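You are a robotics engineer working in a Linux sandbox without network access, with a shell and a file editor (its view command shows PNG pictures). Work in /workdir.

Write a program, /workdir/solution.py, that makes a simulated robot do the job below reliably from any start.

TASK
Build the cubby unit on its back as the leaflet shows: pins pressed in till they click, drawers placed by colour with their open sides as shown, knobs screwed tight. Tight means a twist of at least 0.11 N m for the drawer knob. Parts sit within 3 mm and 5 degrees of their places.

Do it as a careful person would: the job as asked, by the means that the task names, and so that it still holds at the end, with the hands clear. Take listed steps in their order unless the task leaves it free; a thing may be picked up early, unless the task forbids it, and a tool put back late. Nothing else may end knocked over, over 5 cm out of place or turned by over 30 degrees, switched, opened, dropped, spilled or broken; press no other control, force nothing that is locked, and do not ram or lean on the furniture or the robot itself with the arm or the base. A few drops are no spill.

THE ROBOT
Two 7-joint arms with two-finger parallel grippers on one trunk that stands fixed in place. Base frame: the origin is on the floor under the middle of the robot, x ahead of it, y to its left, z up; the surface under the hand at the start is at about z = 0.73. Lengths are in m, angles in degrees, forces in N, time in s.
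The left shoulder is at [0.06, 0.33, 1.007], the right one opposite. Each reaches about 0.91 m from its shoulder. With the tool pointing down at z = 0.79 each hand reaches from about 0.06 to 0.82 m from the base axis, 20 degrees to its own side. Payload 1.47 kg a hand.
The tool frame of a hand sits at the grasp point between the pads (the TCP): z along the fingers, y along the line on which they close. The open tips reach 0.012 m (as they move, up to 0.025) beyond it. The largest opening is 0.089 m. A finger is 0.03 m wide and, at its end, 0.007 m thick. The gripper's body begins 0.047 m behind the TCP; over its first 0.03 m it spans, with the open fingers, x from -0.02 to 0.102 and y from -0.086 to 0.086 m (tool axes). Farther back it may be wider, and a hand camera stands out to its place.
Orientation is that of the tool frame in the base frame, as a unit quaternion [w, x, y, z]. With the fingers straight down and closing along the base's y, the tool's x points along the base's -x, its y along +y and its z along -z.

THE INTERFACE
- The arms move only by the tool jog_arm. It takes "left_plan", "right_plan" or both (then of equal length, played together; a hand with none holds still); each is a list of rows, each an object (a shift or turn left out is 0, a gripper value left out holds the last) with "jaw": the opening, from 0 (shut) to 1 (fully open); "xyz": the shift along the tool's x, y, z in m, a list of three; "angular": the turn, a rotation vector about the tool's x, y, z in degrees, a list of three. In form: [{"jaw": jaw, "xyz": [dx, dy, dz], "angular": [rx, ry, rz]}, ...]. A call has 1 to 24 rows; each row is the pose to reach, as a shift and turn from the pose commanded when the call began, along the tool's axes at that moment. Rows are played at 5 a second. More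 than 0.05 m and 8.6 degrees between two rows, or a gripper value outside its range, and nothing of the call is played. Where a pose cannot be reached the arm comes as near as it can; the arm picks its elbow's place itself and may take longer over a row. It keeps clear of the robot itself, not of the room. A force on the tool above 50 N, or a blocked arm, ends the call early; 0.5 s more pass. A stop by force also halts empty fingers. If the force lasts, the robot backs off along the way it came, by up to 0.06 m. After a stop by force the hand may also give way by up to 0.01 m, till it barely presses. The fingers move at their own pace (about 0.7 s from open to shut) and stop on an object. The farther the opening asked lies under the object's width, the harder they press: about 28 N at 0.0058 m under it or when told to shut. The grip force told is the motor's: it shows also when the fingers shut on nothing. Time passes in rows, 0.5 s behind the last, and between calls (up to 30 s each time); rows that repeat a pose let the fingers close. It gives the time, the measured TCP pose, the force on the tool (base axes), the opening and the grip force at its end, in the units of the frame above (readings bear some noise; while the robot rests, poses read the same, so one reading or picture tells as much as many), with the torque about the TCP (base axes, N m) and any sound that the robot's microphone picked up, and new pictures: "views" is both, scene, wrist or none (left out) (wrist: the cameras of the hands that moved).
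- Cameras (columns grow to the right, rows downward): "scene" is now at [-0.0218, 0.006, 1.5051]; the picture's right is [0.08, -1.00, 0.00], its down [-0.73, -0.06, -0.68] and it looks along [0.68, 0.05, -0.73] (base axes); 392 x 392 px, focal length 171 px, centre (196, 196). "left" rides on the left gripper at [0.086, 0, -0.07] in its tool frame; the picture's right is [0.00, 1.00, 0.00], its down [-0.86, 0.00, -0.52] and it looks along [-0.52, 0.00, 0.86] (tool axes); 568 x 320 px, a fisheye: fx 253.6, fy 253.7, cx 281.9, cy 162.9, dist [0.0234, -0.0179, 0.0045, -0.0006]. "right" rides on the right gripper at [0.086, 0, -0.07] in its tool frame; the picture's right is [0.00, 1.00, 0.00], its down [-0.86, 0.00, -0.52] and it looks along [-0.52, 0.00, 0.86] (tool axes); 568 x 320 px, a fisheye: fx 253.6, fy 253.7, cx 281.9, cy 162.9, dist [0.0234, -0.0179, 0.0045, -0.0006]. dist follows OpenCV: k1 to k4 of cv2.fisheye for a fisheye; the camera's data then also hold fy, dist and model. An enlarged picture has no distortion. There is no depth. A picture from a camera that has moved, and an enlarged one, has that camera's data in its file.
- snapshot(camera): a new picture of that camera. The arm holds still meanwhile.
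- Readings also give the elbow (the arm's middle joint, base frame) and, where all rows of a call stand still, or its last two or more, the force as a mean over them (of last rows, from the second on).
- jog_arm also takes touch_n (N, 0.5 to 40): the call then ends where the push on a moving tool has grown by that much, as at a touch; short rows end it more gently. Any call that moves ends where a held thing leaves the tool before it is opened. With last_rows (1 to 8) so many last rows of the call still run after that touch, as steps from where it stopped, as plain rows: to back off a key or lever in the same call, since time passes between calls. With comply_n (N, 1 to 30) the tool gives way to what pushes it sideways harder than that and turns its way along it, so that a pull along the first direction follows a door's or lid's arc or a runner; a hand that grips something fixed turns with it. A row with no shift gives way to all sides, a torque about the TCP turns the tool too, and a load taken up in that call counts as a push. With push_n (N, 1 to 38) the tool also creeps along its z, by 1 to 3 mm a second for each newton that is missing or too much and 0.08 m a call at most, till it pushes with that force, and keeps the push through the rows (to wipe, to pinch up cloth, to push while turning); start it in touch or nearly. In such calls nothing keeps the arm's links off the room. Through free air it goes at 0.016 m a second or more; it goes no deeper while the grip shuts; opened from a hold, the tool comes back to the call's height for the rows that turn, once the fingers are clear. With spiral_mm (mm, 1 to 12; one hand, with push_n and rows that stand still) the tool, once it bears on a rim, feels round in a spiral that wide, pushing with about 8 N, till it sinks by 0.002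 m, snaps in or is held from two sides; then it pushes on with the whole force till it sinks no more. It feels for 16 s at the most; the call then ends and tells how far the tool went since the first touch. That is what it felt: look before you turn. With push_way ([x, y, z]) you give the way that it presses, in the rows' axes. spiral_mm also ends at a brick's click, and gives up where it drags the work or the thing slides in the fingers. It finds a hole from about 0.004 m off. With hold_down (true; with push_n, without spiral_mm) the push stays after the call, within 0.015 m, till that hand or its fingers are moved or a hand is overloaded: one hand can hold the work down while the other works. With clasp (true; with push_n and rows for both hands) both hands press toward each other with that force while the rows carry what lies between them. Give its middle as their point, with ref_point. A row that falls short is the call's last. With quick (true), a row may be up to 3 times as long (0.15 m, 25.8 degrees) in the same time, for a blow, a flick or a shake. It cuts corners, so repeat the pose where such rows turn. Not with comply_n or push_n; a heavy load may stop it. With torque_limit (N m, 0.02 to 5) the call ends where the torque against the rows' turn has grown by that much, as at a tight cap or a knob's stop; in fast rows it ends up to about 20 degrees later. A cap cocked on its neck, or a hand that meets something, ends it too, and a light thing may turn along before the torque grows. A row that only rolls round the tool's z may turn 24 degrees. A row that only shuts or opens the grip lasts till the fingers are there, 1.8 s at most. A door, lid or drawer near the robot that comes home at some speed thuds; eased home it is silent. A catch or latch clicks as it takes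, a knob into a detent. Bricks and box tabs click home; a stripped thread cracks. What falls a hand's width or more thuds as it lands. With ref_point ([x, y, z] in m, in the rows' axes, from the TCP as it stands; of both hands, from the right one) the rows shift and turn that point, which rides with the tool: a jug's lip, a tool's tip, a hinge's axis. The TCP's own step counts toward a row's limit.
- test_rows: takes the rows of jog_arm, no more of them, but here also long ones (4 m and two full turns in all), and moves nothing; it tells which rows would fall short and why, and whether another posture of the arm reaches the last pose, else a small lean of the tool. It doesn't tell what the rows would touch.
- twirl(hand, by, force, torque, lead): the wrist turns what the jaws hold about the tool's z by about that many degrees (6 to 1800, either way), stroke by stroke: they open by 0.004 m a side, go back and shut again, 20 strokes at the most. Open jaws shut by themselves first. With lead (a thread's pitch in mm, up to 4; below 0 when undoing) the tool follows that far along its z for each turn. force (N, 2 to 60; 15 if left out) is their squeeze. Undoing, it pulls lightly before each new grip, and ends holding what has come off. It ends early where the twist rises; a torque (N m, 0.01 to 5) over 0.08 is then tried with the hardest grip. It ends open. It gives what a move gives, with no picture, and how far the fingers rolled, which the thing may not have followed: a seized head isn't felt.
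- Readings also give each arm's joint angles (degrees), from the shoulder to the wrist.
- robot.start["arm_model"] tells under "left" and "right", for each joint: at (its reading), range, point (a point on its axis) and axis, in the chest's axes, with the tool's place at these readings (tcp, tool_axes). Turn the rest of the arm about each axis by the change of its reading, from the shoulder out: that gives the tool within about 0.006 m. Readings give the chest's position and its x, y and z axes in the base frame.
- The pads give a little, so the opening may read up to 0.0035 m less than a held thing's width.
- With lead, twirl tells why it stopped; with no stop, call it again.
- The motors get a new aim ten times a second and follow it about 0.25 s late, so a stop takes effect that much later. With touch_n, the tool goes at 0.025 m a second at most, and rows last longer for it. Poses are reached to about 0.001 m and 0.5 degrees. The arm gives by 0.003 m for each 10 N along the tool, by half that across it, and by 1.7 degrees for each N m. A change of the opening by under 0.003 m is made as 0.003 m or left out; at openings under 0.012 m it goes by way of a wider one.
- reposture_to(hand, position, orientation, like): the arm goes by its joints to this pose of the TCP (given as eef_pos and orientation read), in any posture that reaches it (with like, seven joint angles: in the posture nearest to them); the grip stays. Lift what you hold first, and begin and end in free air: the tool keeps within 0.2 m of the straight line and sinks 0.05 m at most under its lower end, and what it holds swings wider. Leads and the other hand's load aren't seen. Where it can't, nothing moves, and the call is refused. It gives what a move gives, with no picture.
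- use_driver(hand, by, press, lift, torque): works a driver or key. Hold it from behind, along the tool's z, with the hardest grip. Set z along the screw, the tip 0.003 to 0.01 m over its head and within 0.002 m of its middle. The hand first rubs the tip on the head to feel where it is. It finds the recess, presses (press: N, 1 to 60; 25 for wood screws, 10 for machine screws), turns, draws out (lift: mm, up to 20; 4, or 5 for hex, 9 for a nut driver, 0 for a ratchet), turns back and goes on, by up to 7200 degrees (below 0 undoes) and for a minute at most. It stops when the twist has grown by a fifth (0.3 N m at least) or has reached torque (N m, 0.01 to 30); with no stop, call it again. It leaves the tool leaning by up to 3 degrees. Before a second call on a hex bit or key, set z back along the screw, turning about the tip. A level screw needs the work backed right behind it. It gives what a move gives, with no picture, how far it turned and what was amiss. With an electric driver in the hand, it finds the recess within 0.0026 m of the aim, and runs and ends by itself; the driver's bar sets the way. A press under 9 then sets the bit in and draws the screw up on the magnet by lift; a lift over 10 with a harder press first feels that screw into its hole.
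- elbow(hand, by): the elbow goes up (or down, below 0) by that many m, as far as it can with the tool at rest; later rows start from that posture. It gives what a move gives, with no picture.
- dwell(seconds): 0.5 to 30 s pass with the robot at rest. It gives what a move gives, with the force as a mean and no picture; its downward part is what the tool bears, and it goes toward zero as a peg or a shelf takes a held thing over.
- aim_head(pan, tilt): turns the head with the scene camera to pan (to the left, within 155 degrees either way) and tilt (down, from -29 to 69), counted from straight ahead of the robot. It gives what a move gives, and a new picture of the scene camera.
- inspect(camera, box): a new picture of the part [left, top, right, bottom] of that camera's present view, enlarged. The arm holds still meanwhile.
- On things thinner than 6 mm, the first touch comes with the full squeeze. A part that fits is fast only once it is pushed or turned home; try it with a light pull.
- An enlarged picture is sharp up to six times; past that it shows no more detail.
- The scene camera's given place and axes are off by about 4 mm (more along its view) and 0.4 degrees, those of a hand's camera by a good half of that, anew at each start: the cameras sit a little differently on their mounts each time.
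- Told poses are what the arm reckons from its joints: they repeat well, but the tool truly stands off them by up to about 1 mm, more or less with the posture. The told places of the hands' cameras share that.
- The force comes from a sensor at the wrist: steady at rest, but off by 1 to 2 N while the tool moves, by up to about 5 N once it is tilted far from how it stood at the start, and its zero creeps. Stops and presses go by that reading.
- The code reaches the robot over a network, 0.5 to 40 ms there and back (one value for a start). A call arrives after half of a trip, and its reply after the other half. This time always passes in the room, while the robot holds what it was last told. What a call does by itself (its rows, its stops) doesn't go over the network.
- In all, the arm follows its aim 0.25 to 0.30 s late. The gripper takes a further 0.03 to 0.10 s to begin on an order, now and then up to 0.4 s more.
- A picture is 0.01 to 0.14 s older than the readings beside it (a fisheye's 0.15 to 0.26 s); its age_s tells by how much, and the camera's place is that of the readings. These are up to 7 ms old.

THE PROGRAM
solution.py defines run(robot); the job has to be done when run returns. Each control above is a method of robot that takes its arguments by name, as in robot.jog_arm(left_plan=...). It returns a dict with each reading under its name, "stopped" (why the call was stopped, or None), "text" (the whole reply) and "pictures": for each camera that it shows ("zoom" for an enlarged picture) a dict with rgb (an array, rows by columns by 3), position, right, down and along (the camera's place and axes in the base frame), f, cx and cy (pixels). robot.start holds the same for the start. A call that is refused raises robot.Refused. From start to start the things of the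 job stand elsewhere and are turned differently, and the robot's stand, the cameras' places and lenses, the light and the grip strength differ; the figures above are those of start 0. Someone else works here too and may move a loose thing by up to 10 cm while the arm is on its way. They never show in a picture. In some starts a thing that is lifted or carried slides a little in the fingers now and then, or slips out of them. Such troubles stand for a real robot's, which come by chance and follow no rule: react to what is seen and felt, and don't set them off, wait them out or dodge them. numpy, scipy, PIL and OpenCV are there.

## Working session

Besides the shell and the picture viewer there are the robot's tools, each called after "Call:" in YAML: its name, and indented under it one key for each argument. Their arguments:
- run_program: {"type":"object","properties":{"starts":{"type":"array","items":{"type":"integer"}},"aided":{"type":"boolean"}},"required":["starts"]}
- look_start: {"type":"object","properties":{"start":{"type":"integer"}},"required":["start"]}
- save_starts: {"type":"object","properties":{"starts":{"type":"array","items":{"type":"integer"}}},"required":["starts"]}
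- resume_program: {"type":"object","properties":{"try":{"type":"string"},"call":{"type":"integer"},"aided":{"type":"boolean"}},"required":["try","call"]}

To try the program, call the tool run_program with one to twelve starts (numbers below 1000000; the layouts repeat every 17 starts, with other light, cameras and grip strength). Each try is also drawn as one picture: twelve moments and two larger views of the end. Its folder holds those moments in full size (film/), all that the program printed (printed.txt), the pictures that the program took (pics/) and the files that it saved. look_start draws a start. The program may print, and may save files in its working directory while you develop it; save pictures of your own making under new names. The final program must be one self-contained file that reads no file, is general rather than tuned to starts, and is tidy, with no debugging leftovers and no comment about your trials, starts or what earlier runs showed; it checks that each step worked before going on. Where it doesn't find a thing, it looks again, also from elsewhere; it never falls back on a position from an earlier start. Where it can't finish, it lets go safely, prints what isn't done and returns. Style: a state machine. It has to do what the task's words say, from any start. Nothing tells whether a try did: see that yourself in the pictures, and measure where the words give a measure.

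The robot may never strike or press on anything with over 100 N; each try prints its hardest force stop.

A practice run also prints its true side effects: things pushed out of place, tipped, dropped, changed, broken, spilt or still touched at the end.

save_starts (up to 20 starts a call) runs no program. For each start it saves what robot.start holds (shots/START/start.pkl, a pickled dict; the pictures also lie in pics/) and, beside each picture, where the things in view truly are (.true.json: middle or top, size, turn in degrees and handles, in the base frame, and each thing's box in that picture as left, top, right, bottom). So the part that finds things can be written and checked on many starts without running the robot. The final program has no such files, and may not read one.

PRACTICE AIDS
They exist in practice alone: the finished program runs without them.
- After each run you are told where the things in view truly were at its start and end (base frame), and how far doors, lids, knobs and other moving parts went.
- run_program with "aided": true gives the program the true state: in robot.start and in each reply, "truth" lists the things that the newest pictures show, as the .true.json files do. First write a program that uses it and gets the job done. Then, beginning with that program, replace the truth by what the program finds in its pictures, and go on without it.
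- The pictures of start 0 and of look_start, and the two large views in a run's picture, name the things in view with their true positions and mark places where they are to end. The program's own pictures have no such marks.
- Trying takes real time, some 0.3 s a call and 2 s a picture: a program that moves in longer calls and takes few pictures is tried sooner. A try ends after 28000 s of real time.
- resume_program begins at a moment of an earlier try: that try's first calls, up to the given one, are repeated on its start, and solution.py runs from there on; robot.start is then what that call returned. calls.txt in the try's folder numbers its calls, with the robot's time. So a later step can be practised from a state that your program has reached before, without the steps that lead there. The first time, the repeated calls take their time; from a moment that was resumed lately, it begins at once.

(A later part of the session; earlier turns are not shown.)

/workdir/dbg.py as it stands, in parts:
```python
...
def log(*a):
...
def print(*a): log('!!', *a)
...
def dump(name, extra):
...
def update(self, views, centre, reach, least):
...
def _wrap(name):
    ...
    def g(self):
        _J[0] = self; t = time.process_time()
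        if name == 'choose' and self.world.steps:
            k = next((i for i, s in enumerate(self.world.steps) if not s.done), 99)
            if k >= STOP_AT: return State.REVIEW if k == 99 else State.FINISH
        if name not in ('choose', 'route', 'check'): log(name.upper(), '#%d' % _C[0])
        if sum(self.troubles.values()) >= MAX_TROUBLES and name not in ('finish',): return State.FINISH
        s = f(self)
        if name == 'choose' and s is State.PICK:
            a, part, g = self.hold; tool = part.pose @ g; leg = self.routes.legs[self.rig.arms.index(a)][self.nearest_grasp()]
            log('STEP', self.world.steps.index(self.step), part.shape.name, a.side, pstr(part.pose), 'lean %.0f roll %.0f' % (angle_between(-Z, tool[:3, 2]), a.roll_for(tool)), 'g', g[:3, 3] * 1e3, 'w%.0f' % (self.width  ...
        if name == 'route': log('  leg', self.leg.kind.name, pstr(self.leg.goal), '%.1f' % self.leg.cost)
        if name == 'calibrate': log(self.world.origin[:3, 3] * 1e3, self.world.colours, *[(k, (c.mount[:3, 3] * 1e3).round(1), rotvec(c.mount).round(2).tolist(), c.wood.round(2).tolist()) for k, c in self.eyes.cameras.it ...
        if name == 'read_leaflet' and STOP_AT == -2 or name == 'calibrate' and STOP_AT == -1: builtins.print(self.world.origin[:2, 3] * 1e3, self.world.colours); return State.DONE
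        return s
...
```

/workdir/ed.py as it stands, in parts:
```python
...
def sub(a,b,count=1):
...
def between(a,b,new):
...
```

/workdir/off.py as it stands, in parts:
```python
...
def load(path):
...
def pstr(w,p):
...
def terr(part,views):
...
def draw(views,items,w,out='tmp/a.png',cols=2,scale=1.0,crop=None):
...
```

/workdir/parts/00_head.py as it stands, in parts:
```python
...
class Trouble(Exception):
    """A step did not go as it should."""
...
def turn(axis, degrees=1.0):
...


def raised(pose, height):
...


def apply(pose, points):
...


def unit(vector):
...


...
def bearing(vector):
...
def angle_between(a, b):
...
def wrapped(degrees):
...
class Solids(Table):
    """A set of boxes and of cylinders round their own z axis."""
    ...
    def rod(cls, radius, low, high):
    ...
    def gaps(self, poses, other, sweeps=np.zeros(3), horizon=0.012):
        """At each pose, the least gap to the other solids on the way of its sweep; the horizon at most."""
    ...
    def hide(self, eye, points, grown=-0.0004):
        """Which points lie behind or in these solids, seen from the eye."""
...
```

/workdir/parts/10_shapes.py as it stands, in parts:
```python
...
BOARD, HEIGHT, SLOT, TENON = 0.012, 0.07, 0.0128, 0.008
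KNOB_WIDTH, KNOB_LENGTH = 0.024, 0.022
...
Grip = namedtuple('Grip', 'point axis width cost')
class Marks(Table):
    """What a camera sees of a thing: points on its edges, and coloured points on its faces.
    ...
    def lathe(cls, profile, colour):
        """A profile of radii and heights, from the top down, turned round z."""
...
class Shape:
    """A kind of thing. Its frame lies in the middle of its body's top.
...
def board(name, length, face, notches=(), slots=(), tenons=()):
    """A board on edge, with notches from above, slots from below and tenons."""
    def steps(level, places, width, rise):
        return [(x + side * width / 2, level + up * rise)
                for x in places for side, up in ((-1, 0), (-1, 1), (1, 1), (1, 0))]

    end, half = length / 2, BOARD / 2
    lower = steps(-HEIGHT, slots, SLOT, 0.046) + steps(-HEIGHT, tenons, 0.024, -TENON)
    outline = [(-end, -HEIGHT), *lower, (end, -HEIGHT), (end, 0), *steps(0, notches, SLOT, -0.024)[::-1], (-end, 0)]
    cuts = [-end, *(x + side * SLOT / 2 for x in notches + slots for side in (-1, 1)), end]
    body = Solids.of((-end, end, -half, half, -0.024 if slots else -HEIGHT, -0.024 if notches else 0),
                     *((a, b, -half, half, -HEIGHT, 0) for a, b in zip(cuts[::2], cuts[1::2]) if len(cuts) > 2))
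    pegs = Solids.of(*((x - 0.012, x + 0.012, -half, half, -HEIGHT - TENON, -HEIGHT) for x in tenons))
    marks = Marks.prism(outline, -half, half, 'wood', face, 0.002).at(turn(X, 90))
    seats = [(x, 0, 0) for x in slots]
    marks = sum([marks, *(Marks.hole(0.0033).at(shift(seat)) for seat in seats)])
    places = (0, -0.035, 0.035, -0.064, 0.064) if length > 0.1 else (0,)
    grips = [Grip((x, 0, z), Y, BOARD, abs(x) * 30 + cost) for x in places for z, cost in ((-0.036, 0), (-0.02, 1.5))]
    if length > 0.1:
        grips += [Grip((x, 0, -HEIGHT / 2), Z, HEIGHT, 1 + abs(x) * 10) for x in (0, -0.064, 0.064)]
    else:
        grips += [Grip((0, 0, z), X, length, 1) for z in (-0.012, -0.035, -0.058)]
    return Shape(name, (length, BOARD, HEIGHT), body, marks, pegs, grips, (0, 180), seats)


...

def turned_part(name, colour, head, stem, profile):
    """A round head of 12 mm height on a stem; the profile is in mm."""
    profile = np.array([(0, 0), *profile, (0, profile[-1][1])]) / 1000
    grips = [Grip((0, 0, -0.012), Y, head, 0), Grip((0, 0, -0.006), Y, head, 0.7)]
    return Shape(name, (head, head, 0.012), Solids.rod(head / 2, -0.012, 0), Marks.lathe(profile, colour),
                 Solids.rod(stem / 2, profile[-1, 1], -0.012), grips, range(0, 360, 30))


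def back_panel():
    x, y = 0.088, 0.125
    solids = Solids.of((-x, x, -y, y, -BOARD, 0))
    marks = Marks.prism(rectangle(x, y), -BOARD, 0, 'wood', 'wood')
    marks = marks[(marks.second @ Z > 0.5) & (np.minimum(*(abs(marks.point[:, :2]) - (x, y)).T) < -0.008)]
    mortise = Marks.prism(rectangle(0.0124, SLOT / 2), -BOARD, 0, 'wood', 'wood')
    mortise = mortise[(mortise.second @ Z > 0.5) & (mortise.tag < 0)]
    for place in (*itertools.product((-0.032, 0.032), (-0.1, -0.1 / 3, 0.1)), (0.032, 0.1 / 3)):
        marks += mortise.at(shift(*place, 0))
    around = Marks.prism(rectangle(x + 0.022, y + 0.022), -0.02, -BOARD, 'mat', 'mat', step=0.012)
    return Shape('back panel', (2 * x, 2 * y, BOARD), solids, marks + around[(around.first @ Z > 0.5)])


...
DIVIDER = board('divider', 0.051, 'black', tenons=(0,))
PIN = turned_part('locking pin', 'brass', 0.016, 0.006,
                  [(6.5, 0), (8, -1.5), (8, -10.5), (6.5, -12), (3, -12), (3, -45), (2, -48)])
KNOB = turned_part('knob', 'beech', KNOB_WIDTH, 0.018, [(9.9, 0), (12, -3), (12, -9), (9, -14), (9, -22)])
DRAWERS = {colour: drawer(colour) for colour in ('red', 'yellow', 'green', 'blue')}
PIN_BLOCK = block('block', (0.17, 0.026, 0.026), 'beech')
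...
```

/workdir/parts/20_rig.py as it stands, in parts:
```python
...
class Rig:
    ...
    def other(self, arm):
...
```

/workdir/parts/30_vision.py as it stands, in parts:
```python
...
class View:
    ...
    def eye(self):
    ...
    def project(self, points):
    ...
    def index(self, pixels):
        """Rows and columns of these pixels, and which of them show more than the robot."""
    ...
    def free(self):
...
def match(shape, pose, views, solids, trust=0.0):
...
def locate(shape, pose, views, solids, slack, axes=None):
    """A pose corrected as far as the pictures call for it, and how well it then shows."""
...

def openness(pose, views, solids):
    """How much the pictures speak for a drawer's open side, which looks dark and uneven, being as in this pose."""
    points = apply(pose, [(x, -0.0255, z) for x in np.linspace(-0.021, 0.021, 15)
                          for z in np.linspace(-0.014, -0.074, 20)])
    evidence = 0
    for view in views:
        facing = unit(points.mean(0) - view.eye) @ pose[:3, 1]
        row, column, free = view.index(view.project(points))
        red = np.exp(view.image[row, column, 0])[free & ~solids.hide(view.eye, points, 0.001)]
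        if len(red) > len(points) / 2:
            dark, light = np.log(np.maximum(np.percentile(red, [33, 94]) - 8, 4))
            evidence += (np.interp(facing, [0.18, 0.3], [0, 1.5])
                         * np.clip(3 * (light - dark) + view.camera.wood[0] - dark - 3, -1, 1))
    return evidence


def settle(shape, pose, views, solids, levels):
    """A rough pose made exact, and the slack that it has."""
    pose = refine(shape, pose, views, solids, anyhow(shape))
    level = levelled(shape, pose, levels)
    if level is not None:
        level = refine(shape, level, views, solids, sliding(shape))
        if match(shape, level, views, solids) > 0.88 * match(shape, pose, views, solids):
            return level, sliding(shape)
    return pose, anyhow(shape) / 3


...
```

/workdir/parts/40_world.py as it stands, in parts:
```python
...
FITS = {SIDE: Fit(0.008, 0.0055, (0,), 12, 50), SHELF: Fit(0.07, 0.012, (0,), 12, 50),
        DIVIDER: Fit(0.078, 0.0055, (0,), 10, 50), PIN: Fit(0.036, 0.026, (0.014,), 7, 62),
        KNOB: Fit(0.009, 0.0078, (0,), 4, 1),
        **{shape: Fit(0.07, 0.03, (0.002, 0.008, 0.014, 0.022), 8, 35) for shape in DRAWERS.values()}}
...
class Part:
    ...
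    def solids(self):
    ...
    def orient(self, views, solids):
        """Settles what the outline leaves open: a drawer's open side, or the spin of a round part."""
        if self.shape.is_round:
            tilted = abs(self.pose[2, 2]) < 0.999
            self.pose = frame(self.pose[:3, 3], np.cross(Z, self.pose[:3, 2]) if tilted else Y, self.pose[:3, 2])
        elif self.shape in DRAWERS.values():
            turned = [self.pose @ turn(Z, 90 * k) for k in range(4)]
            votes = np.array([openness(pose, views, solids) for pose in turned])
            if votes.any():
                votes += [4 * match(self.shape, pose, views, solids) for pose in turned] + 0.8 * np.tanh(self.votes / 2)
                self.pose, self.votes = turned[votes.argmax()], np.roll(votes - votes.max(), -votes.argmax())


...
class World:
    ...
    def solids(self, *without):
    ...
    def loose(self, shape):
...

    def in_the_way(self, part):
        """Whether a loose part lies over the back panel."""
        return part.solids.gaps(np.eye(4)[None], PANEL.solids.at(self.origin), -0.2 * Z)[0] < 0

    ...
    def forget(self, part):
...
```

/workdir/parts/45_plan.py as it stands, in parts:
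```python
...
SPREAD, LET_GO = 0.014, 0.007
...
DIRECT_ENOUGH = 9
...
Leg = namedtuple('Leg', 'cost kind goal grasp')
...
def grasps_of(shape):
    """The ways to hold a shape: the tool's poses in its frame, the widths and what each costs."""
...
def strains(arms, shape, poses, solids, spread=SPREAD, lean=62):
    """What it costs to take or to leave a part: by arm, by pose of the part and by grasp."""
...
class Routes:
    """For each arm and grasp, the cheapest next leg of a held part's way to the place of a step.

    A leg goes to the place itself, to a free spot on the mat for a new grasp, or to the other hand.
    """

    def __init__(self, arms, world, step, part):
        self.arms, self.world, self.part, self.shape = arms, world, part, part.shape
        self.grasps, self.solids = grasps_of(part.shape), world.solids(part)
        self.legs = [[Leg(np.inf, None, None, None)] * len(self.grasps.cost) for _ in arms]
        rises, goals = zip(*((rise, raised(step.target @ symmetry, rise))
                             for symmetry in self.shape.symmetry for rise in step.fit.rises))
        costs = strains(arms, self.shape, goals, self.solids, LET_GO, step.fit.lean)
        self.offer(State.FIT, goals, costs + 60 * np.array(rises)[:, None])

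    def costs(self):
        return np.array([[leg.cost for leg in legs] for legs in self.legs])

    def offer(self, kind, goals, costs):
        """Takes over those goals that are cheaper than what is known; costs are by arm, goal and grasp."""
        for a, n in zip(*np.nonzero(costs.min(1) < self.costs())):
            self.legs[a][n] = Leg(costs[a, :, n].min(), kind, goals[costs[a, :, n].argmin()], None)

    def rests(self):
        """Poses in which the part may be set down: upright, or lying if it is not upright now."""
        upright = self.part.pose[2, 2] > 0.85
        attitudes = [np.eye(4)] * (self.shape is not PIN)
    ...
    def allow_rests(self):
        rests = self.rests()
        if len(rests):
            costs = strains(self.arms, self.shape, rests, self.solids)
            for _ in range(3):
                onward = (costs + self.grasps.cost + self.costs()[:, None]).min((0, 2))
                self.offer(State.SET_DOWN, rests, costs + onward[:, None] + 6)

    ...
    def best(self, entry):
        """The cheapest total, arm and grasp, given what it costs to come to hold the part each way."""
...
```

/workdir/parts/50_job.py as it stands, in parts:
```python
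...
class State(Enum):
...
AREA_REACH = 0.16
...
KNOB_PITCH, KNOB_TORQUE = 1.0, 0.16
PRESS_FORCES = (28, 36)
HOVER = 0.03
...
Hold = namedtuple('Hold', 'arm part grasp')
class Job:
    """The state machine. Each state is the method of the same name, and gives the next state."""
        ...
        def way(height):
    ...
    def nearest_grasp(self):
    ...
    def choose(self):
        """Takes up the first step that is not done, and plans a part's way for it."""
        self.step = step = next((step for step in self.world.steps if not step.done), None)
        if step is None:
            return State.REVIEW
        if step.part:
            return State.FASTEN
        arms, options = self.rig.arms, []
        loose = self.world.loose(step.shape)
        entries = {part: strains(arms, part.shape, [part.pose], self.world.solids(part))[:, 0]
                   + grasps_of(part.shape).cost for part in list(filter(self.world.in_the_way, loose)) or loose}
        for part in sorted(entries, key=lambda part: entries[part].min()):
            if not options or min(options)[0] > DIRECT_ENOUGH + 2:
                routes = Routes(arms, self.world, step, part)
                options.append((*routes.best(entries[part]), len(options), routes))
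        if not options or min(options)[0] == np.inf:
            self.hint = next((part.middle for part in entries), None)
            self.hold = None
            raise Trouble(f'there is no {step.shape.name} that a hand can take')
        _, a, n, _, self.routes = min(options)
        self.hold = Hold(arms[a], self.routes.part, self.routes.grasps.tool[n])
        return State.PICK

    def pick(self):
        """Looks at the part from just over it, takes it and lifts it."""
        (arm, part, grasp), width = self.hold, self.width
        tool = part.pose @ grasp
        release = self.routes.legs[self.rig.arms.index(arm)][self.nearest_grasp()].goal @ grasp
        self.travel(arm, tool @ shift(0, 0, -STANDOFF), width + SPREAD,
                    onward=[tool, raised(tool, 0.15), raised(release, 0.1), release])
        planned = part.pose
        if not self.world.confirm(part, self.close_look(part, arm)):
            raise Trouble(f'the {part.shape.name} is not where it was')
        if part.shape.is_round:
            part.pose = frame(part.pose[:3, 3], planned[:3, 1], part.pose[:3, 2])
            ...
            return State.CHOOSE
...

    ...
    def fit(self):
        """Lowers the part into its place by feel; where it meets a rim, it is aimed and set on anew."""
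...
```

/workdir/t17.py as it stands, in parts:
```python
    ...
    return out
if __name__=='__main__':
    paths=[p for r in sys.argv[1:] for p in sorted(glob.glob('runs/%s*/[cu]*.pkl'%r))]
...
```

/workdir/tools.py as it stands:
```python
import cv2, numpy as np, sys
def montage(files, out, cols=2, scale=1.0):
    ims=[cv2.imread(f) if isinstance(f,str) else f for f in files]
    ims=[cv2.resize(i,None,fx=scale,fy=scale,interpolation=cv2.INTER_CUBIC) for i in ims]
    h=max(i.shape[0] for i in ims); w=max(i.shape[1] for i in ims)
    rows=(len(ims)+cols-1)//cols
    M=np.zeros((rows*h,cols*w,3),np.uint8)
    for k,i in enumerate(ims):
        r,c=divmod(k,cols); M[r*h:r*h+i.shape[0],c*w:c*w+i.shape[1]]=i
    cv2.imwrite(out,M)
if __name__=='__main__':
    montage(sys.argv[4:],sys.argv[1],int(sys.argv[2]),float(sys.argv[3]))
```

View /workdir/tmp/a.png

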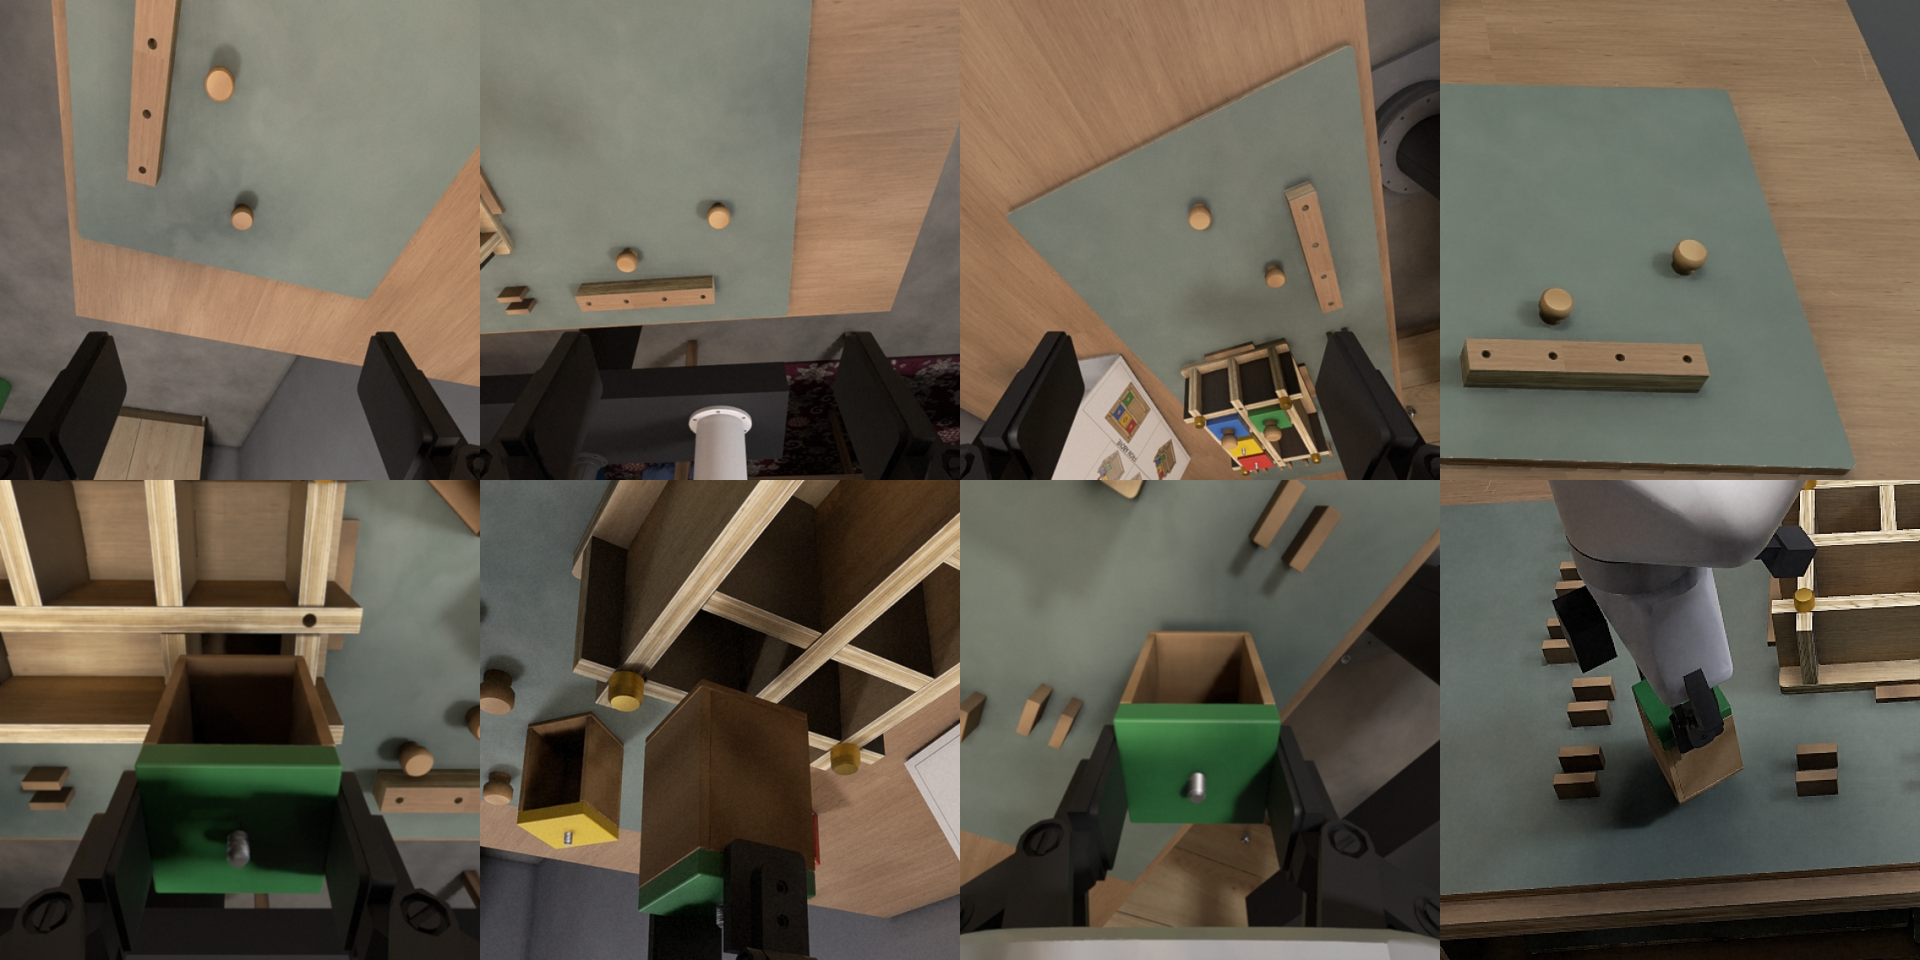

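```bash
cd /workdir; cat runs/021_start31/log.txt | grep -v align | cut -c1-185 | awk '($1>311 && $1<440)' | head -50; grep -E 'green' runs/021_start31/log.txt | cut -c1-200 | head; cat t19.py
```

```text
 311.9   update [53, 54, 55, 56] [-25.3 249.1  20.1] y0 t0.0 cpu 1 missing {}
 311.9     + shelf board 0.71 [-101.6  288.2   16.4] y-100 t89.9 ERR[-0.1  0.8  0.5] ty-100.0 tt90
 311.9 STEP 3 shelf board left [ 29.4 300.   57.9] y90 t0.0 lean 0 roll -82 g [  0.    0.  -15.1] w12 FIT 0.0 cpu 0.1
 311.9 PICK #224
 317.5   confirm shelf board [57] True 0.57>0.71 d [-1.1  0.1  0. ] rot 0.0 [ 28.3 300.   57.9] y90 t0.0 ERR[-0.6  1.1  0. ] ty-90.0 tt0
 325.1   leg FIT [ 0.  0. 70.] y90 t0.0 0.0
 325.1 FIT #233
 331.9   confirm shelf board [58, 59] True 0.45>0.46 d [ 0.1 -0.2 -0.4] rot 0.2 [ -0.2  -0.4 168.7] y90 t0.0 ERR[0.3 0.7 0.8] ty-90.0 tt0
 342.5   confirm shelf board [60, 61] True 0.60>0.60 d [ 0.1 -0.   0.1] rot 0.1 [ 0.1 -0.  70.1] y90 t0.1 ERR[-0.7  0.6  0.2] ty-90.0 tt0
 342.5 STEP 4 shelf board left [-101.5  288.6   16.4] y-100 t89.9 lean 15 roll -89 g [ 60.3  13.8 -35. ] w70 HAND_OVER 11.5 cpu 0.7
 342.5 PICK #246
 349.6   confirm shelf board [62] True 0.68>0.70 d [-0.6  0.2  0.3] rot 0.1 [-102.1  288.9   16.7] y-100 t90.0 ERR[-0.7  1.1  0.8] ty-100.0 tt90
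 357.8   leg HAND_OVER [-124.4   22.3  343.3] y14 t60.0 11.5
 357.8 HAND_OVER #257
 362.3   confirm shelf board [63, 64] True 0.58>0.61 d [-0.7  0.2  0.4] rot 0.1 [-124.7   21.6  342.8] y14 t60.0 ERR[-0.4  1.2  0.6] ty14.0 tt60
 365.4   confirm shelf board [65, 66] True 0.64>0.68 d [-0.1 -1.  -0.4] rot 0.1 [-124.9   20.5  342.4] y14 t60.0 ERR[-0.6  0.2  0.1] ty14.0 tt60
 372.2   leg FIT [-64.  -0.  70.] y90 t0.0 0.5
 372.2 FIT #270
 382.1   confirm shelf board [67, 68] True 0.49>0.50 d [0.3 1.1 0.6] rot 0.1 [-63.5   1.2 169.9] y90 t0.1 ERR[-0.9  1.6  0.1] ty90.0 tt0
 392.3   confirm shelf board [69, 70] True 0.67>0.68 d [ 0.3 -0.1  0.1] rot 0.0 [-63.7  -0.1  70.1] y90 t0.0 ERR[-1.   0.7  0.3] ty90.0 tt0
 392.3 STEP 5 locking pin right [-174.  -406.6   35.9] y1 t0.0 lean 15 roll -110 g [2.7 4.7 8.3] w16 FIT 1.8 cpu 0.6
 392.3 PICK #285
 403.6   confirm locking pin [71] True 0.55>0.56 d [ 0.  -0.3  0.1] rot 0.0 [-174.  -406.9   35.9] y1 t0.0 
 410.9   leg FIT [ 64. 100.  96.] y-179 t0.0 1.8
 410.9 FIT #297
 420.5   confirm locking pin [72, 73] True 0.47>0.51 d [-0.2  0.3  1. ] rot 0.2 [ 63.8 100.  147.7] y0 t0.6 
 420.5   confirm shelf board [72, 73] True 0.60>0.62 d [-0.2 -0.3  0. ] rot 0.0 [63.8 -0.3 70. ] y90 t0.0 ERR[-0.3  0.4  0.2] ty-90.0 tt0
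 426.8 FASTEN #308
 433.7    #312 reposture_to {'like': [-1.0945827284566174, 0.0, 0.0, 110.0, 0.0, 70.0, 103.88358105137229]}  [] tcp [ 24.3 242.7 258.5] w88.7 [-13.8, 10.1, 17.0, 105.8, 39.7, 58.6, 88.4
 439.9    #315 jog_arm {'touch_n': 28}  ['heard: snap'] tcp [ 65.   98.8 106.3] w0.0
  85.3 [589.4 -48.7 754. ] ['green', 'blue', 'yellow', 'red'] ('scene', array([-0.8, -2.7, -8.7]), [0.21, -0.03, 0.13], [5.29, 0.09, 0.17]) ('left', array([ 1.3, -0.6, -5.6]), [0.31, -0.05, 0.26], [5.
 100.9     + green drawer 0.54 [ -12.  -183.9   68. ] y94 t0.0 ERR[0.  1.5 0.5] ty4.0 tt0
 675.7 STEP 12 green drawer right [ -11.6 -182.9   67.9] y-176 t0.0 lean 0 roll -97 g [0.  0.  8.7] w53 FIT 1.0 cpu 0.2
 679.7   confirm green drawer [114] True 0.46>0.61 d [-0.9 -0.8 -0. ] rot 0.0 [ -12.6 -183.7   67.9] y-176 t0.0 ERR[-0.1  1.   0.5] ty4.0 tt0 [0.0, -1.43, -1.25, -1.15]
 695.6   confirm green drawer [115, 116] True 0.31>0.37 d [ 0.6 -0.5  0.3] rot 0.2 [-31.2 -67.2 180.4] y90 t0.3 ERR[-1.2  0.4  0. ] ty90.0 tt0 [0.0, -3.18, -2.79, -1.85]
 695.6 !! FIT: the green drawer is held otherwise than planned
 704.9   confirm green drawer [117, 118] True 0.52>0.52 d [-0.1  0.1  0.3] rot 0.3 [-159.3  180.3   98.1] y-150 t0.3 ERR[-0.7  0.8 -0.3] ty29.0 tt0 [0.0, -1.78, -0.0, -0.26]
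 704.9 !! SET_DOWN: the green drawer is held otherwise than planned
 714.4   confirm green drawer [119, 120] True 0.31>0.37 d [-0.2  0.6 -0.5] rot 1.3 [-32.1 -66.1 179.7] y90 t1.5 ERR[-0.5 -0.1  0. ] ty90.0 tt1 [0.0, -3.24, -3.08, -2.31]
 714.4 !! FIT: the green drawer is held otherwise than planned
from off import *
L=[]
for a in sys.argv[1:]:
    w,views,d=load('runs/%s.pkl'%a); part=w.parts[d['part']]; sol=w.solids(part)
    part.pose=locate(part.shape,part.pose,views,sol,part.slack,d['axes'])[0]
    print(a,[[round(openness(part.pose@turn(Z,90*k),[v],sol),2) for k in range(4)] for v in views])
    for v in views: L.append(cv2.resize(v.rgb[...,::-1],(380,380)))
from tools import montage
montage(L,'tmp/a.png',5)
```

```bash
cd /workdir; cat > t23.py <<'E'
# dataset of drawer sides: rectified patches with labels
from off import *
from multiprocessing import Pool
xs=np.arange(-0.030,0.0301,0.0005); zs=np.arange(-0.004,-0.0841,-0.001)
def one(f):
    try: w,views,d=load(f)
    except Exception as e: return []
    out=[]
    if 'part' in d:
        p=w.parts[d['part']]
        if p.shape not in DRAWERS.values(): return []
        p.pose=locate(p.shape,p.pose,views,w.solids(p),p.slack,d['axes'])[0]; parts=[p]
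    else:
        if d['views'][0]>30: return []
        w.update(views,d['centre'],AREA_REACH,d['least'])
        parts=[p for p in w.parts if p.shape in DRAWERS.values() and norm((p.middle-d['centre'])[:2])<AREA_REACH]
    for p in parts:
        if p.pose[2,2]<.98: continue
        T=[t for v in views for t in (v.truth or []) if p.shape.name in t['name'] and norm(p.middle-t['centre'])<.012]
        if not T: continue
        k0=int(round(wrapped(T[0]['yaw']-bearing(p.pose[:3,0]))/90))%4
        sol=w.solids(p)
        for k in range(4):
            pose=p.pose@turn(Z,90*k)
            for v in views:
                pts=apply(pose,[(x,-0.025,z) for z in zs for x in xs])
                facing=unit(pts.mean(0)-v.eye)@pose[:3,1]
                if facing<0.12: continue
                px=v.project(pts); r,c,free=v.index(px); free=free&~sol.hide(v.eye,pts,0.001)
                if free.mean()<.4: continue
                im=cv2.remap(v.image,px.reshape(len(zs),len(xs),2).astype(np.float32),None,cv2.INTER_LINEAR)
                out.append(dict(f=f,n=v.n,name=v.name,open=k==k0,facing=facing,im=im,free=free.reshape(len(zs),-1),wood=v.camera.wood,old=openness(pose,[v],sol),res=norm(pts.mean(0)-v.eye)/v.focal,eye=apply(inv(pose),v.eye)))
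    return out
if __name__=='__main__':
    F=sorted(glob.glob('runs/01[89]_*/[cu]*.pkl')+glob.glob('runs/02*_*/[cu]*.pkl'))
    with Pool(os.cpu_count()) as P: R=sum(P.map(one,F,4),[])
    pickle.dump(R,open('tmp/sides.pkl','wb')); print(len(R),sum(r['open'] for r in R))
E
nproc; time OMP_NUM_THREADS=1 OPENBLAS_NUM_THREADS=1 python t23.py
```

```text
2
698 184
real	3m44.168s
user	7m12.197s
sys	0m2.985s
```

```bash
cd /workdir; cat > t24.py <<'E'
from off import *
from tools import montage
R=pickle.load(open('tmp/sides.pkl','rb'))
def show(S,out,cols=24):
    L=[]
    for r in S:
        im=np.clip((np.exp(r['im'])-12)*1.3,0,255).astype(np.uint8)[...,::-1].copy(); im[~r['free']]=(255,0,255)
        im=cv2.resize(im,(80,110),interpolation=cv2.INTER_AREA); cv2.putText(im,'%.1f %.1f'%(r['old'],r['facing']),(1,10),0,.35,(0,255,0))
        L.append(im)
    montage(L,out,cols,1.0)
O=sorted([r for r in R if r['open'] and r['facing']>.2],key=lambda r:r['old']); C=sorted([r for r in R if not r['open'] and r['facing']>.2],key=lambda r:-r['old'])
show(O[:72]+C[:120],'tmp/a.png')
print(len(O),len(C),sum(r['old']<0 for r in O),sum(r['old']>0 for r in C))
E
python t24.py
```

```text
170 462 20 0
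```

View /workdir/tmp/a.png

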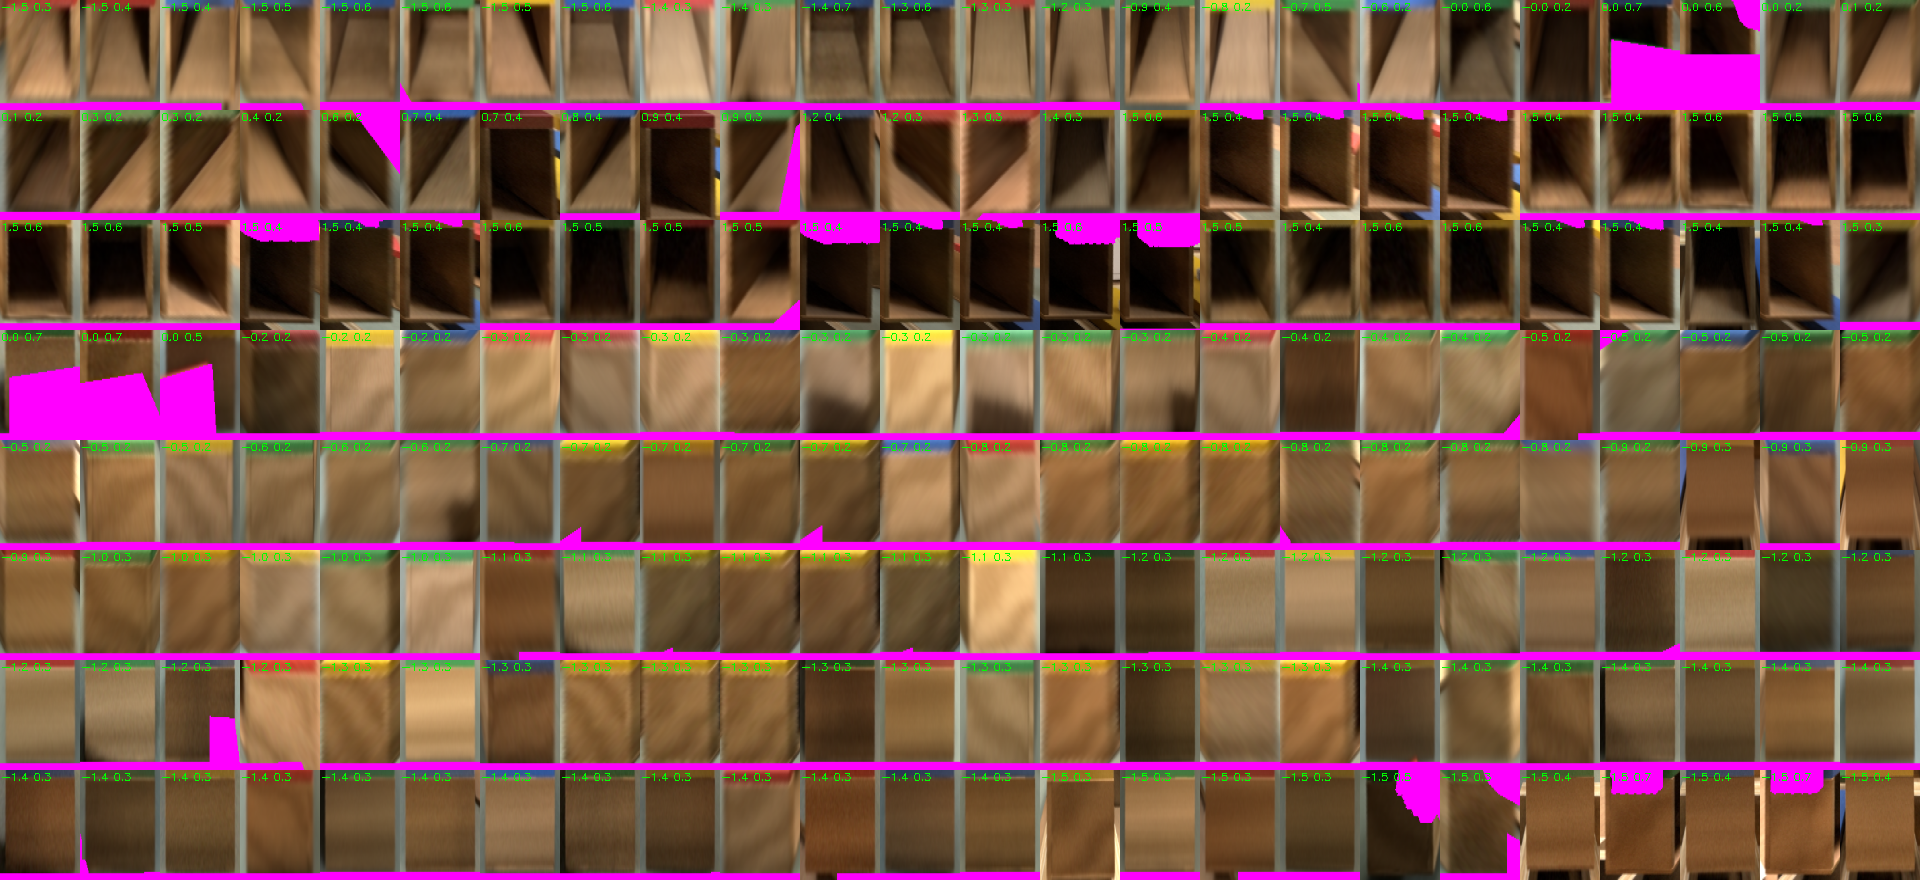

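```bash
cd /workdir; cat > t25.py <<'E'
from off import *
from scipy.optimize import minimize
R=[r for r in pickle.load(open('tmp/sides.pkl','rb')) if r['facing']>.2]
xs=np.arange(-0.030,0.0301,0.0005); zs=np.arange(-0.004,-0.0841,-0.001)
def feats(r,X=0.0225,z0=-.016,z1=-.07):
    xi=np.nonzero(abs(xs)<X+1e-6)[0][::3]; zi=np.nonzero((zs<z0)&(zs>z1))[0][::3]
    im=r['im'][np.ix_(zi,xi)][...,0]; fr=r['free'][np.ix_(zi,xi)]
    rows=fr.all(1)
    if rows.sum()<len(zi)/2: return None
    im=im[rows]
    red=np.exp(im); dark,light=np.log(np.maximum(np.percentile(red,[33,94])-8,4))
    rng=np.ptp(im,axis=1); sd=im.std(1); tv=abs(np.diff(im,axis=1)).sum(1); mx=abs(im[:,2:]-im[:,:-2]).max(1)
    return dict(dark=r['wood'][0]-dark,con=light-dark,rng=np.log(np.median(rng)),rng25=np.log(np.percentile(rng,25)),sd=np.log(np.median(sd)),sdm=np.log(np.mean(sd)),tv=np.log(np.median(tv)),mx=np.log(np.median(mx)),fac=r['facing'])
for X in (.0195,.021,.0225):
    F=[(feats(r,X),r) for r in R]; F=[(f,r) for f,r in F if f]; y=np.array([r['open'] for f,r in F])*2-1
    for keys in (['con','dark'],['rng'],['rng25'],['sd'],['sdm'],['mx'],['rng','dark'],['sd','dark'],['sdm','dark'],['sd','dark','fac'],['sd','dark','con']):
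        A=np.array([[f[k] for k in keys]+[1] for f,r in F]); wt=np.where(y>0,2.5,1)
        res=minimize(lambda w:(wt*np.logaddexp(0,-y*(A@w))).sum()+.03*(w[:-1]**2).sum(),np.zeros(A.shape[1])); s=A@res.x
        print(X,keys,'loss %.1f'%res.fun,'miss',((s<0)&(y>0)).sum(),((s>0)&(y<0)).sum(),'of',len(y),np.round(res.x,2).tolist(),'worst %.1f %.1f'%(s[y>0].min(),s[y<0].max()))
E
python t25.py
```

```text
0.0195 ['con', 'dark'] loss 110.7 miss 11 3 of 610 [20.81, -0.89, -5.4] worst -4.2 0.6
0.0195 ['rng'] loss 30.1 miss 2 2 of 610 [8.23, 8.75] worst -4.9 1.5
0.0195 ['rng25'] loss 38.2 miss 1 3 of 610 [7.43, 9.15] worst -8.1 1.9
0.0195 ['sd'] loss 45.1 miss 3 6 of 610 [7.35, 16.68] worst -7.2 1.7
0.0195 ['sdm'] loss 40.2 miss 3 8 of 610 [7.48, 16.55] worst -2.9 1.9
0.0195 ['mx'] loss 9.8 miss 0 1 of 610 [11.58, 24.11] worst 0.3 0.5
0.0195 ['rng', 'dark'] loss 30.0 miss 2 2 of 610 [8.37, -0.36, 9.22] worst -4.8 1.8
0.0195 ['sd', 'dark'] loss 45.0 miss 3 6 of 610 [7.2, 0.23, 16.13] worst -7.2 1.7
0.0195 ['sdm', 'dark'] loss 39.4 miss 4 7 of 610 [7.12, 0.82, 15.03] worst -3.2 1.9
0.0195 ['sd', 'dark', 'fac'] loss 42.3 miss 3 4 of 610 [7.35, 0.09, -3.42, 18.46] worst -6.3 1.6
0.0195 ['sd', 'dark', 'con'] loss 42.0 miss 3 5 of 610 [6.16, -0.91, 6.21, 13.03] worst -6.5 1.7
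0.021 ['con', 'dark'] loss 102.2 miss 9 3 of 610 [21.06, -1.19, -5.37] worst -4.1 0.5
0.021 ['rng'] loss 17.0 miss 1 2 of 610 [10.71, 10.62] worst -1.0 1.7
0.021 ['rng25'] loss 16.1 miss 2 2 of 610 [10.48, 11.98] worst -0.4 2.0
0.021 ['sd'] loss 26.3 miss 3 5 of 610 [9.08, 20.13] worst -1.3 2.0
0.021 ['sdm'] loss 30.9 miss 3 8 of 610 [8.11, 17.35] worst -1.7 1.6
0.021 ['mx'] loss 18.0 miss 1 2 of 610 [9.84, 19.27] worst -1.0 3.7
0.021 ['rng', 'dark'] loss 16.8 miss 1 1 of 610 [10.81, 0.77, 10.12] worst -1.1 1.4
0.021 ['sd', 'dark'] loss 26.1 miss 2 5 of 610 [8.98, 0.57, 19.42] worst -1.4 1.7
0.021 ['sdm', 'dark'] loss 29.5 miss 4 7 of 610 [7.99, 1.43, 16.0] worst -1.7 1.9
0.021 ['sd', 'dark', 'fac'] loss 25.5 miss 3 5 of 610 [8.91, 0.44, -1.93, 20.47] worst -1.4 1.5
0.021 ['sd', 'dark', 'con'] loss 24.7 miss 2 6 of 610 [8.22, -0.19, 5.47, 16.91] worst -1.0 2.0
0.0225 ['con', 'dark'] loss 100.4 miss 11 2 of 609 [20.77, -2.09, -4.75] worst -3.7 0.5
0.0225 ['rng'] loss 12.9 miss 2 1 of 609 [10.09, 8.42] worst -0.7 1.0
0.0225 ['rng25'] loss 11.8 miss 0 1 of 609 [11.22, 11.3] worst 0.4 1.5
0.0225 ['sd'] loss 23.9 miss 2 4 of 609 [9.41, 20.37] worst -1.6 2.1
0.0225 ['sdm'] loss 26.8 miss 4 7 of 609 [8.43, 17.6] worst -1.3 1.3
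0.0225 ['mx'] loss 11.0 miss 1 2 of 609 [8.97, 13.45] worst -0.3 1.5
0.0225 ['rng', 'dark'] loss 12.6 miss 1 1 of 609 [10.29, -0.98, 9.28] worst -0.6 1.3
0.0225 ['sd', 'dark'] loss 23.9 miss 2 4 of 609 [9.42, -0.07, 20.45] worst -1.6 2.2
0.0225 ['sdm', 'dark'] loss 26.4 miss 4 7 of 609 [8.46, 1.01, 16.96] worst -1.3 1.5
0.0225 ['sd', 'dark', 'fac'] loss 23.3 miss 2 4 of 609 [9.42, -0.23, -2.0, 21.71] worst -1.5 1.9
0.0225 ['sd', 'dark', 'con'] loss 23.4 miss 2 4 of 609 [8.81, -0.65, 3.58, 18.63] worst -1.3 2.4
```

```bash
cd /workdir; cat ed.py; cat build.sh; python - <<'E'
from ed import *
between('def openness(pose, views, solids):','def settle(','''def openness(pose, views, solids):
    """How much the pictures speak for a drawer's open side, across which inner corners show, being as in this pose."""
    points = apply(pose, [(x, -0.0255, z) for z in np.linspace(-0.017, -0.068, 18)
                          for x in np.linspace(-0.0195, 0.0195, 27)])
    evidence = 0
    for view in views:
        row, column, free = view.index(view.project(points))
        in_sight = (free & ~solids.hide(view.eye, points, 0.001)).reshape(18, -1).all(1)
        lines = view.image[row, column, 0].reshape(18, -1)[in_sight]
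        if len(lines) > 7:
            contrast = np.median(abs(lines[:, 2:] - lines[:, :-2]).max(1))
            evidence += (np.interp(unit(points.mean(0) - view.eye) @ pose[:3, 1], [0.18, 0.3], [0, 1.5])
                         * np.interp(contrast, [0.08, 0.13, 0.2], [-1, 0, 1]))
    return evidence


''')
sub("for pose in turned] + 0.8 * np.tanh(self.votes / 2)","for pose in turned] + self.votes / 2")
sub("""    grips = [Grip((x, 0, z), Y, BOARD, abs(x) * 30 + cost) for x in places for z, cost in ((-0.036, 0), (-0.02, 1.5))]
""","""    grips = [Grip((x, 0, z), Y, BOARD, abs(x) * 30 + cost) for x in places
             for z, cost in ((-0.036, 0), (-0.02, 1.5), (-0.007, 4), (-0.0005, 7))]
""")
E
grep -n "def openness" -A16 parts/30_vision.py | head -5; grep -n "^def settle" parts/30_vision.py
```

```text
import glob
def sub(a,b,count=1):
    hits=[p for p in sorted(glob.glob('/workdir/parts/*.py'))+['/workdir/dbg.py'] if a in open(p).read()]
    assert len(hits)==1,(hits,a[:80])
    s=open(hits[0]).read(); assert count==0 or s.count(a)==count,(s.count(a),a[:80])
    open(hits[0],'w').write(s.replace(a,b))
def between(a,b,new):
    hits=[p for p in sorted(glob.glob('/workdir/parts/*.py'))+['/workdir/dbg.py'] if a in open(p).read()]
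    assert len(hits)==1,(hits,a[:80])
    s=open(hits[0]).read(); i=s.index(a); j=s.index(b,i) if b else len(s)
    open(hits[0],'w').write(s[:i]+new+s[j:])
#!/bin/sh
# build.sh final | build.sh STOP_AT
cd /workdir; cat parts/*.py > solution.py
if [ "$1" != final ]; then cat dbg.py >> solution.py; echo "STOP_AT = ${1:-100}" >> solution.py; fi
python3 -c "import solution"
392:def openness(pose, views, solids):
393-    """How much the pictures speak for a drawer's open side, across which inner corners show, being as in this pose."""
394-    points = apply(pose, [(x, -0.0255, z) for z in np.linspace(-0.017, -0.068, 18)
395-                          for x in np.linspace(-0.0195, 0.0195, 27)])
396-    evidence = 0
408:def settle(shape, pose, views, solids, levels):
```

```bash
cd /workdir; python - <<'E'
from ed import *
between('def turned_part(','def back_panel','''def turned_part(name, colour, body, pegs, profile):
    """A round part that is held by its head; the profile is in mm."""
    profile = np.array([(0, 0), *profile, (0, profile[-1][1])]) / 1000
    width = 2 * profile[:, 0].max()
    grips = [Grip((0, 0, -0.012), Y, width, 0), Grip((0, 0, -0.006), Y, width, 0.7)]
    return Shape(name, (width, width, 0.012), body, Marks.lathe(profile, colour), pegs, grips, range(0, 360, 30))


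''')
between("PIN = turned_part(","DRAWERS = {","""PIN = turned_part('locking pin', 'brass', Solids.rod(0.008, -0.012, 0), Solids.rod(0.003, -0.048, -0.012),
                  [(6.5, 0), (8, -1.5), (8, -10.5), (6.5, -12), (3, -12), (3, -45), (2, -48)])
KNOB = turned_part('knob', 'beech', Solids.rod(0.012, -0.012, 0) + Solids.rod(0.009, -KNOB_LENGTH, -0.012), None,
                   [(9.9, 0), (12, -3), (12, -9), (9, -14), (9, -22)])
""")
between("        arms, options = self.rig.arms, []\n        loose =","    def pick(self):",'''        loose = self.world.loose(step.shape)
        wanted = list(filter(self.world.in_the_way, loose)) or loose
        self.hold = self.plan_hold(wanted) or self.plan_hold(self.world.neighbours(wanted))
        if self.hold is None:
            for part in wanted:
                self.hint = part.middle
                self.world.forget(part)
            raise Trouble(f'there is no {step.shape.name} that a hand can take')
        return State.PICK

    def plan_hold(self, parts):
        """The hold on one of these parts that begins the cheapest way, if there is any way."""
        arms, options = self.rig.arms, []
        entries = {part: strains(arms, part.shape, [part.pose], self.world.solids(part))[:, 0]
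                   + grasps_of(part.shape).cost for part in parts}
        for part in sorted(entries, key=lambda part: entries[part].min()):
            if entries[part].min() < np.inf and (not options or min(options)[0] > DIRECT_ENOUGH + 2):
                routes = Routes(arms, self.world, self.step, part)
                options.append((*routes.best(entries[part]), len(options), routes))
        if not options or min(options)[0] == np.inf:
            return None
        _, a, n, _, self.routes = min(options)
        return Hold(arms[a], self.routes.part, self.routes.grasps.tool[n])

''')
sub('''    def in_the_way(self, part):''','''    def neighbours(self, parts):
        """The other loose parts that are close to these."""
        return [other for shape in FITS for other in self.loose(shape) if other not in parts
                and any(other.solids.gaps(np.eye(4)[None], part.solids, horizon=0.03)[0] < 0.02 for part in parts)]

    def in_the_way(self, part):''')
between('''    A leg goes to the place itself''','''    def costs(self):''','''    A leg goes to the place itself, to a free spot on the mat for a new grasp, or to the other hand.
    A part that is not the step's own is just to be set aside.
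    """

    def __init__(self, arms, world, step, part):
        self.arms, self.world, self.part, self.shape = arms, world, part, part.shape
        self.grasps, self.solids = grasps_of(part.shape), world.solids(part)
        self.legs = [[Leg(np.inf, None, None, None)] * len(self.grasps.cost) for _ in arms]
        self.is_wanted = part.shape is step.shape
        if self.is_wanted:
            rises, goals = zip(*((rise, raised(step.target @ symmetry, rise))
                                 for symmetry in self.shape.symmetry for rise in step.fit.rises))
            costs = strains(arms, self.shape, goals, self.solids, LET_GO, step.fit.lean)
            self.offer(State.FIT, goals, costs + 60 * np.array(rises)[:, None])

''')
sub('''                onward = (costs + self.grasps.cost + self.costs()[:, None]).min((0, 2))
''','''                onward = (costs + self.grasps.cost + (self.costs()[:, None] if self.is_wanted else 0)).min((0, 2))
''')
sub("PRESS_FORCES = (28, 36)","PRESS_FORCES = (28, 36, 36)")
E
cat > t26.py <<'E'
# replay choose on a dump (state after the update)
from off import *
class FakeRig: pass
def job_for(f,update=True):
    w,views,d=load(f)
    if update and 'centre' in d: w.update(views,d['centre'],AREA_REACH,d['least'])
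    class R: start=pickle.load(open(glob.glob('shots/*/start.pkl')[0],'rb'))
    j=Job(R); j.world=w; return j,views
if __name__=='__main__':
  for f in sys.argv[1:]:
    j,views=job_for('runs/%s.pkl'%f); w=j.world; t=time.time()
    try: s=j.choose()
    except Trouble as e: print(f,'TROUBLE',e); continue
    if s is not State.PICK: print(f,s); continue
    a,part,g=j.hold; tool=part.pose@g; leg=j.routes.legs[j.rig.arms.index(a)][j.nearest_grasp()]
    print(f,w.steps.index(j.step),part.shape.name,a.side,pstr(w,part.pose),'lean %.0f'%angle_between(-Z,tool[:3,2]),'g',g[:3,3]*1e3,'w%.0f'%(j.width*1e3),leg.kind.name,pstr(w,leg.goal),'%.1f'%leg.cost,'%.1fs'%(time.time()-t))
E
python t26.py 021_start20/u053 021_start32/u053 021_start34/u098 021_start34/u142
```

```text
021_start20/u053 3 shelf board left [ 23.5 300.2  58. ] y-90 t0.0 lean 0 g [-64.    0.   13.9] w12 FIT [-0. -0. 70.] y-90 t0.0 0.0 0.5s
021_start32/u053 3 shelf board left [ 34.2 300.4  57.9] y90 t0.0 lean 0 g [ 0.   0.  20.4] w12 FIT [ 0.  0. 70.] y90 t0.0 0.3 0.1s
021_start34/u098 12 green drawer right [-129.2 -267.8   13.1] y-79 t90.0 lean 60 g [-27.3   0.   10.1] w50 FIT [-32.  -66.7  94. ] y-90 t0.0 3.0 2.5s
021_start34/u142 TROUBLE there is no knob that a hand can take
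```

```bash
cd /workdir; python - <<'E'
from t26 import *
j,views=job_for('runs/021_start34/u098.pkl'); w=j.world
p=w.loose(DRAWERS['green'])[0]; print(p.pose.round(2).tolist(),p.votes)
for k in range(4): print([round(openness(p.pose@turn(Z,90*k),[v],w.solids(p)),2) for v in views], round(match(p.shape,p.pose@turn(Z,90*k),views,w.solids(p)),2))
for q in w.loose(KNOB): print(pstr(w,q.pose),terr(q,views))
draw(views,[(p.shape,p.pose)],w,cols=4,scale=.7,crop=(p.middle,.07))
E
```

```text
[[0.0, 0.38, -0.92, 0.46], [0.0, -0.92, -0.38, -0.27], [-1.0, -0.0, -0.0, 0.77], [0.0, 0.0, 0.0, 1.0]] [ 0.  -0.3 -1.6 -6.4]
[-0.23, 0.0, 0.0, 0.56] 0.48
[0, 0, 0, 0] 0.49
[0.0, 0.0, -1.2, 0.0] 0.46
[-1.5, -1.5, -1.5, -1.5] 0.46
[-106.6 -394.9    9.9] y0 t0.0 (None, '')
[-105.6 -191.9    9.8] y0 t0.1 (0.43477456701233796, 'ERR[-0.1 -0.4 -0.2] ty-91.0 tt0')
[ -58.8 -367.7    9.9] y0 t0.0 (None, '')
```

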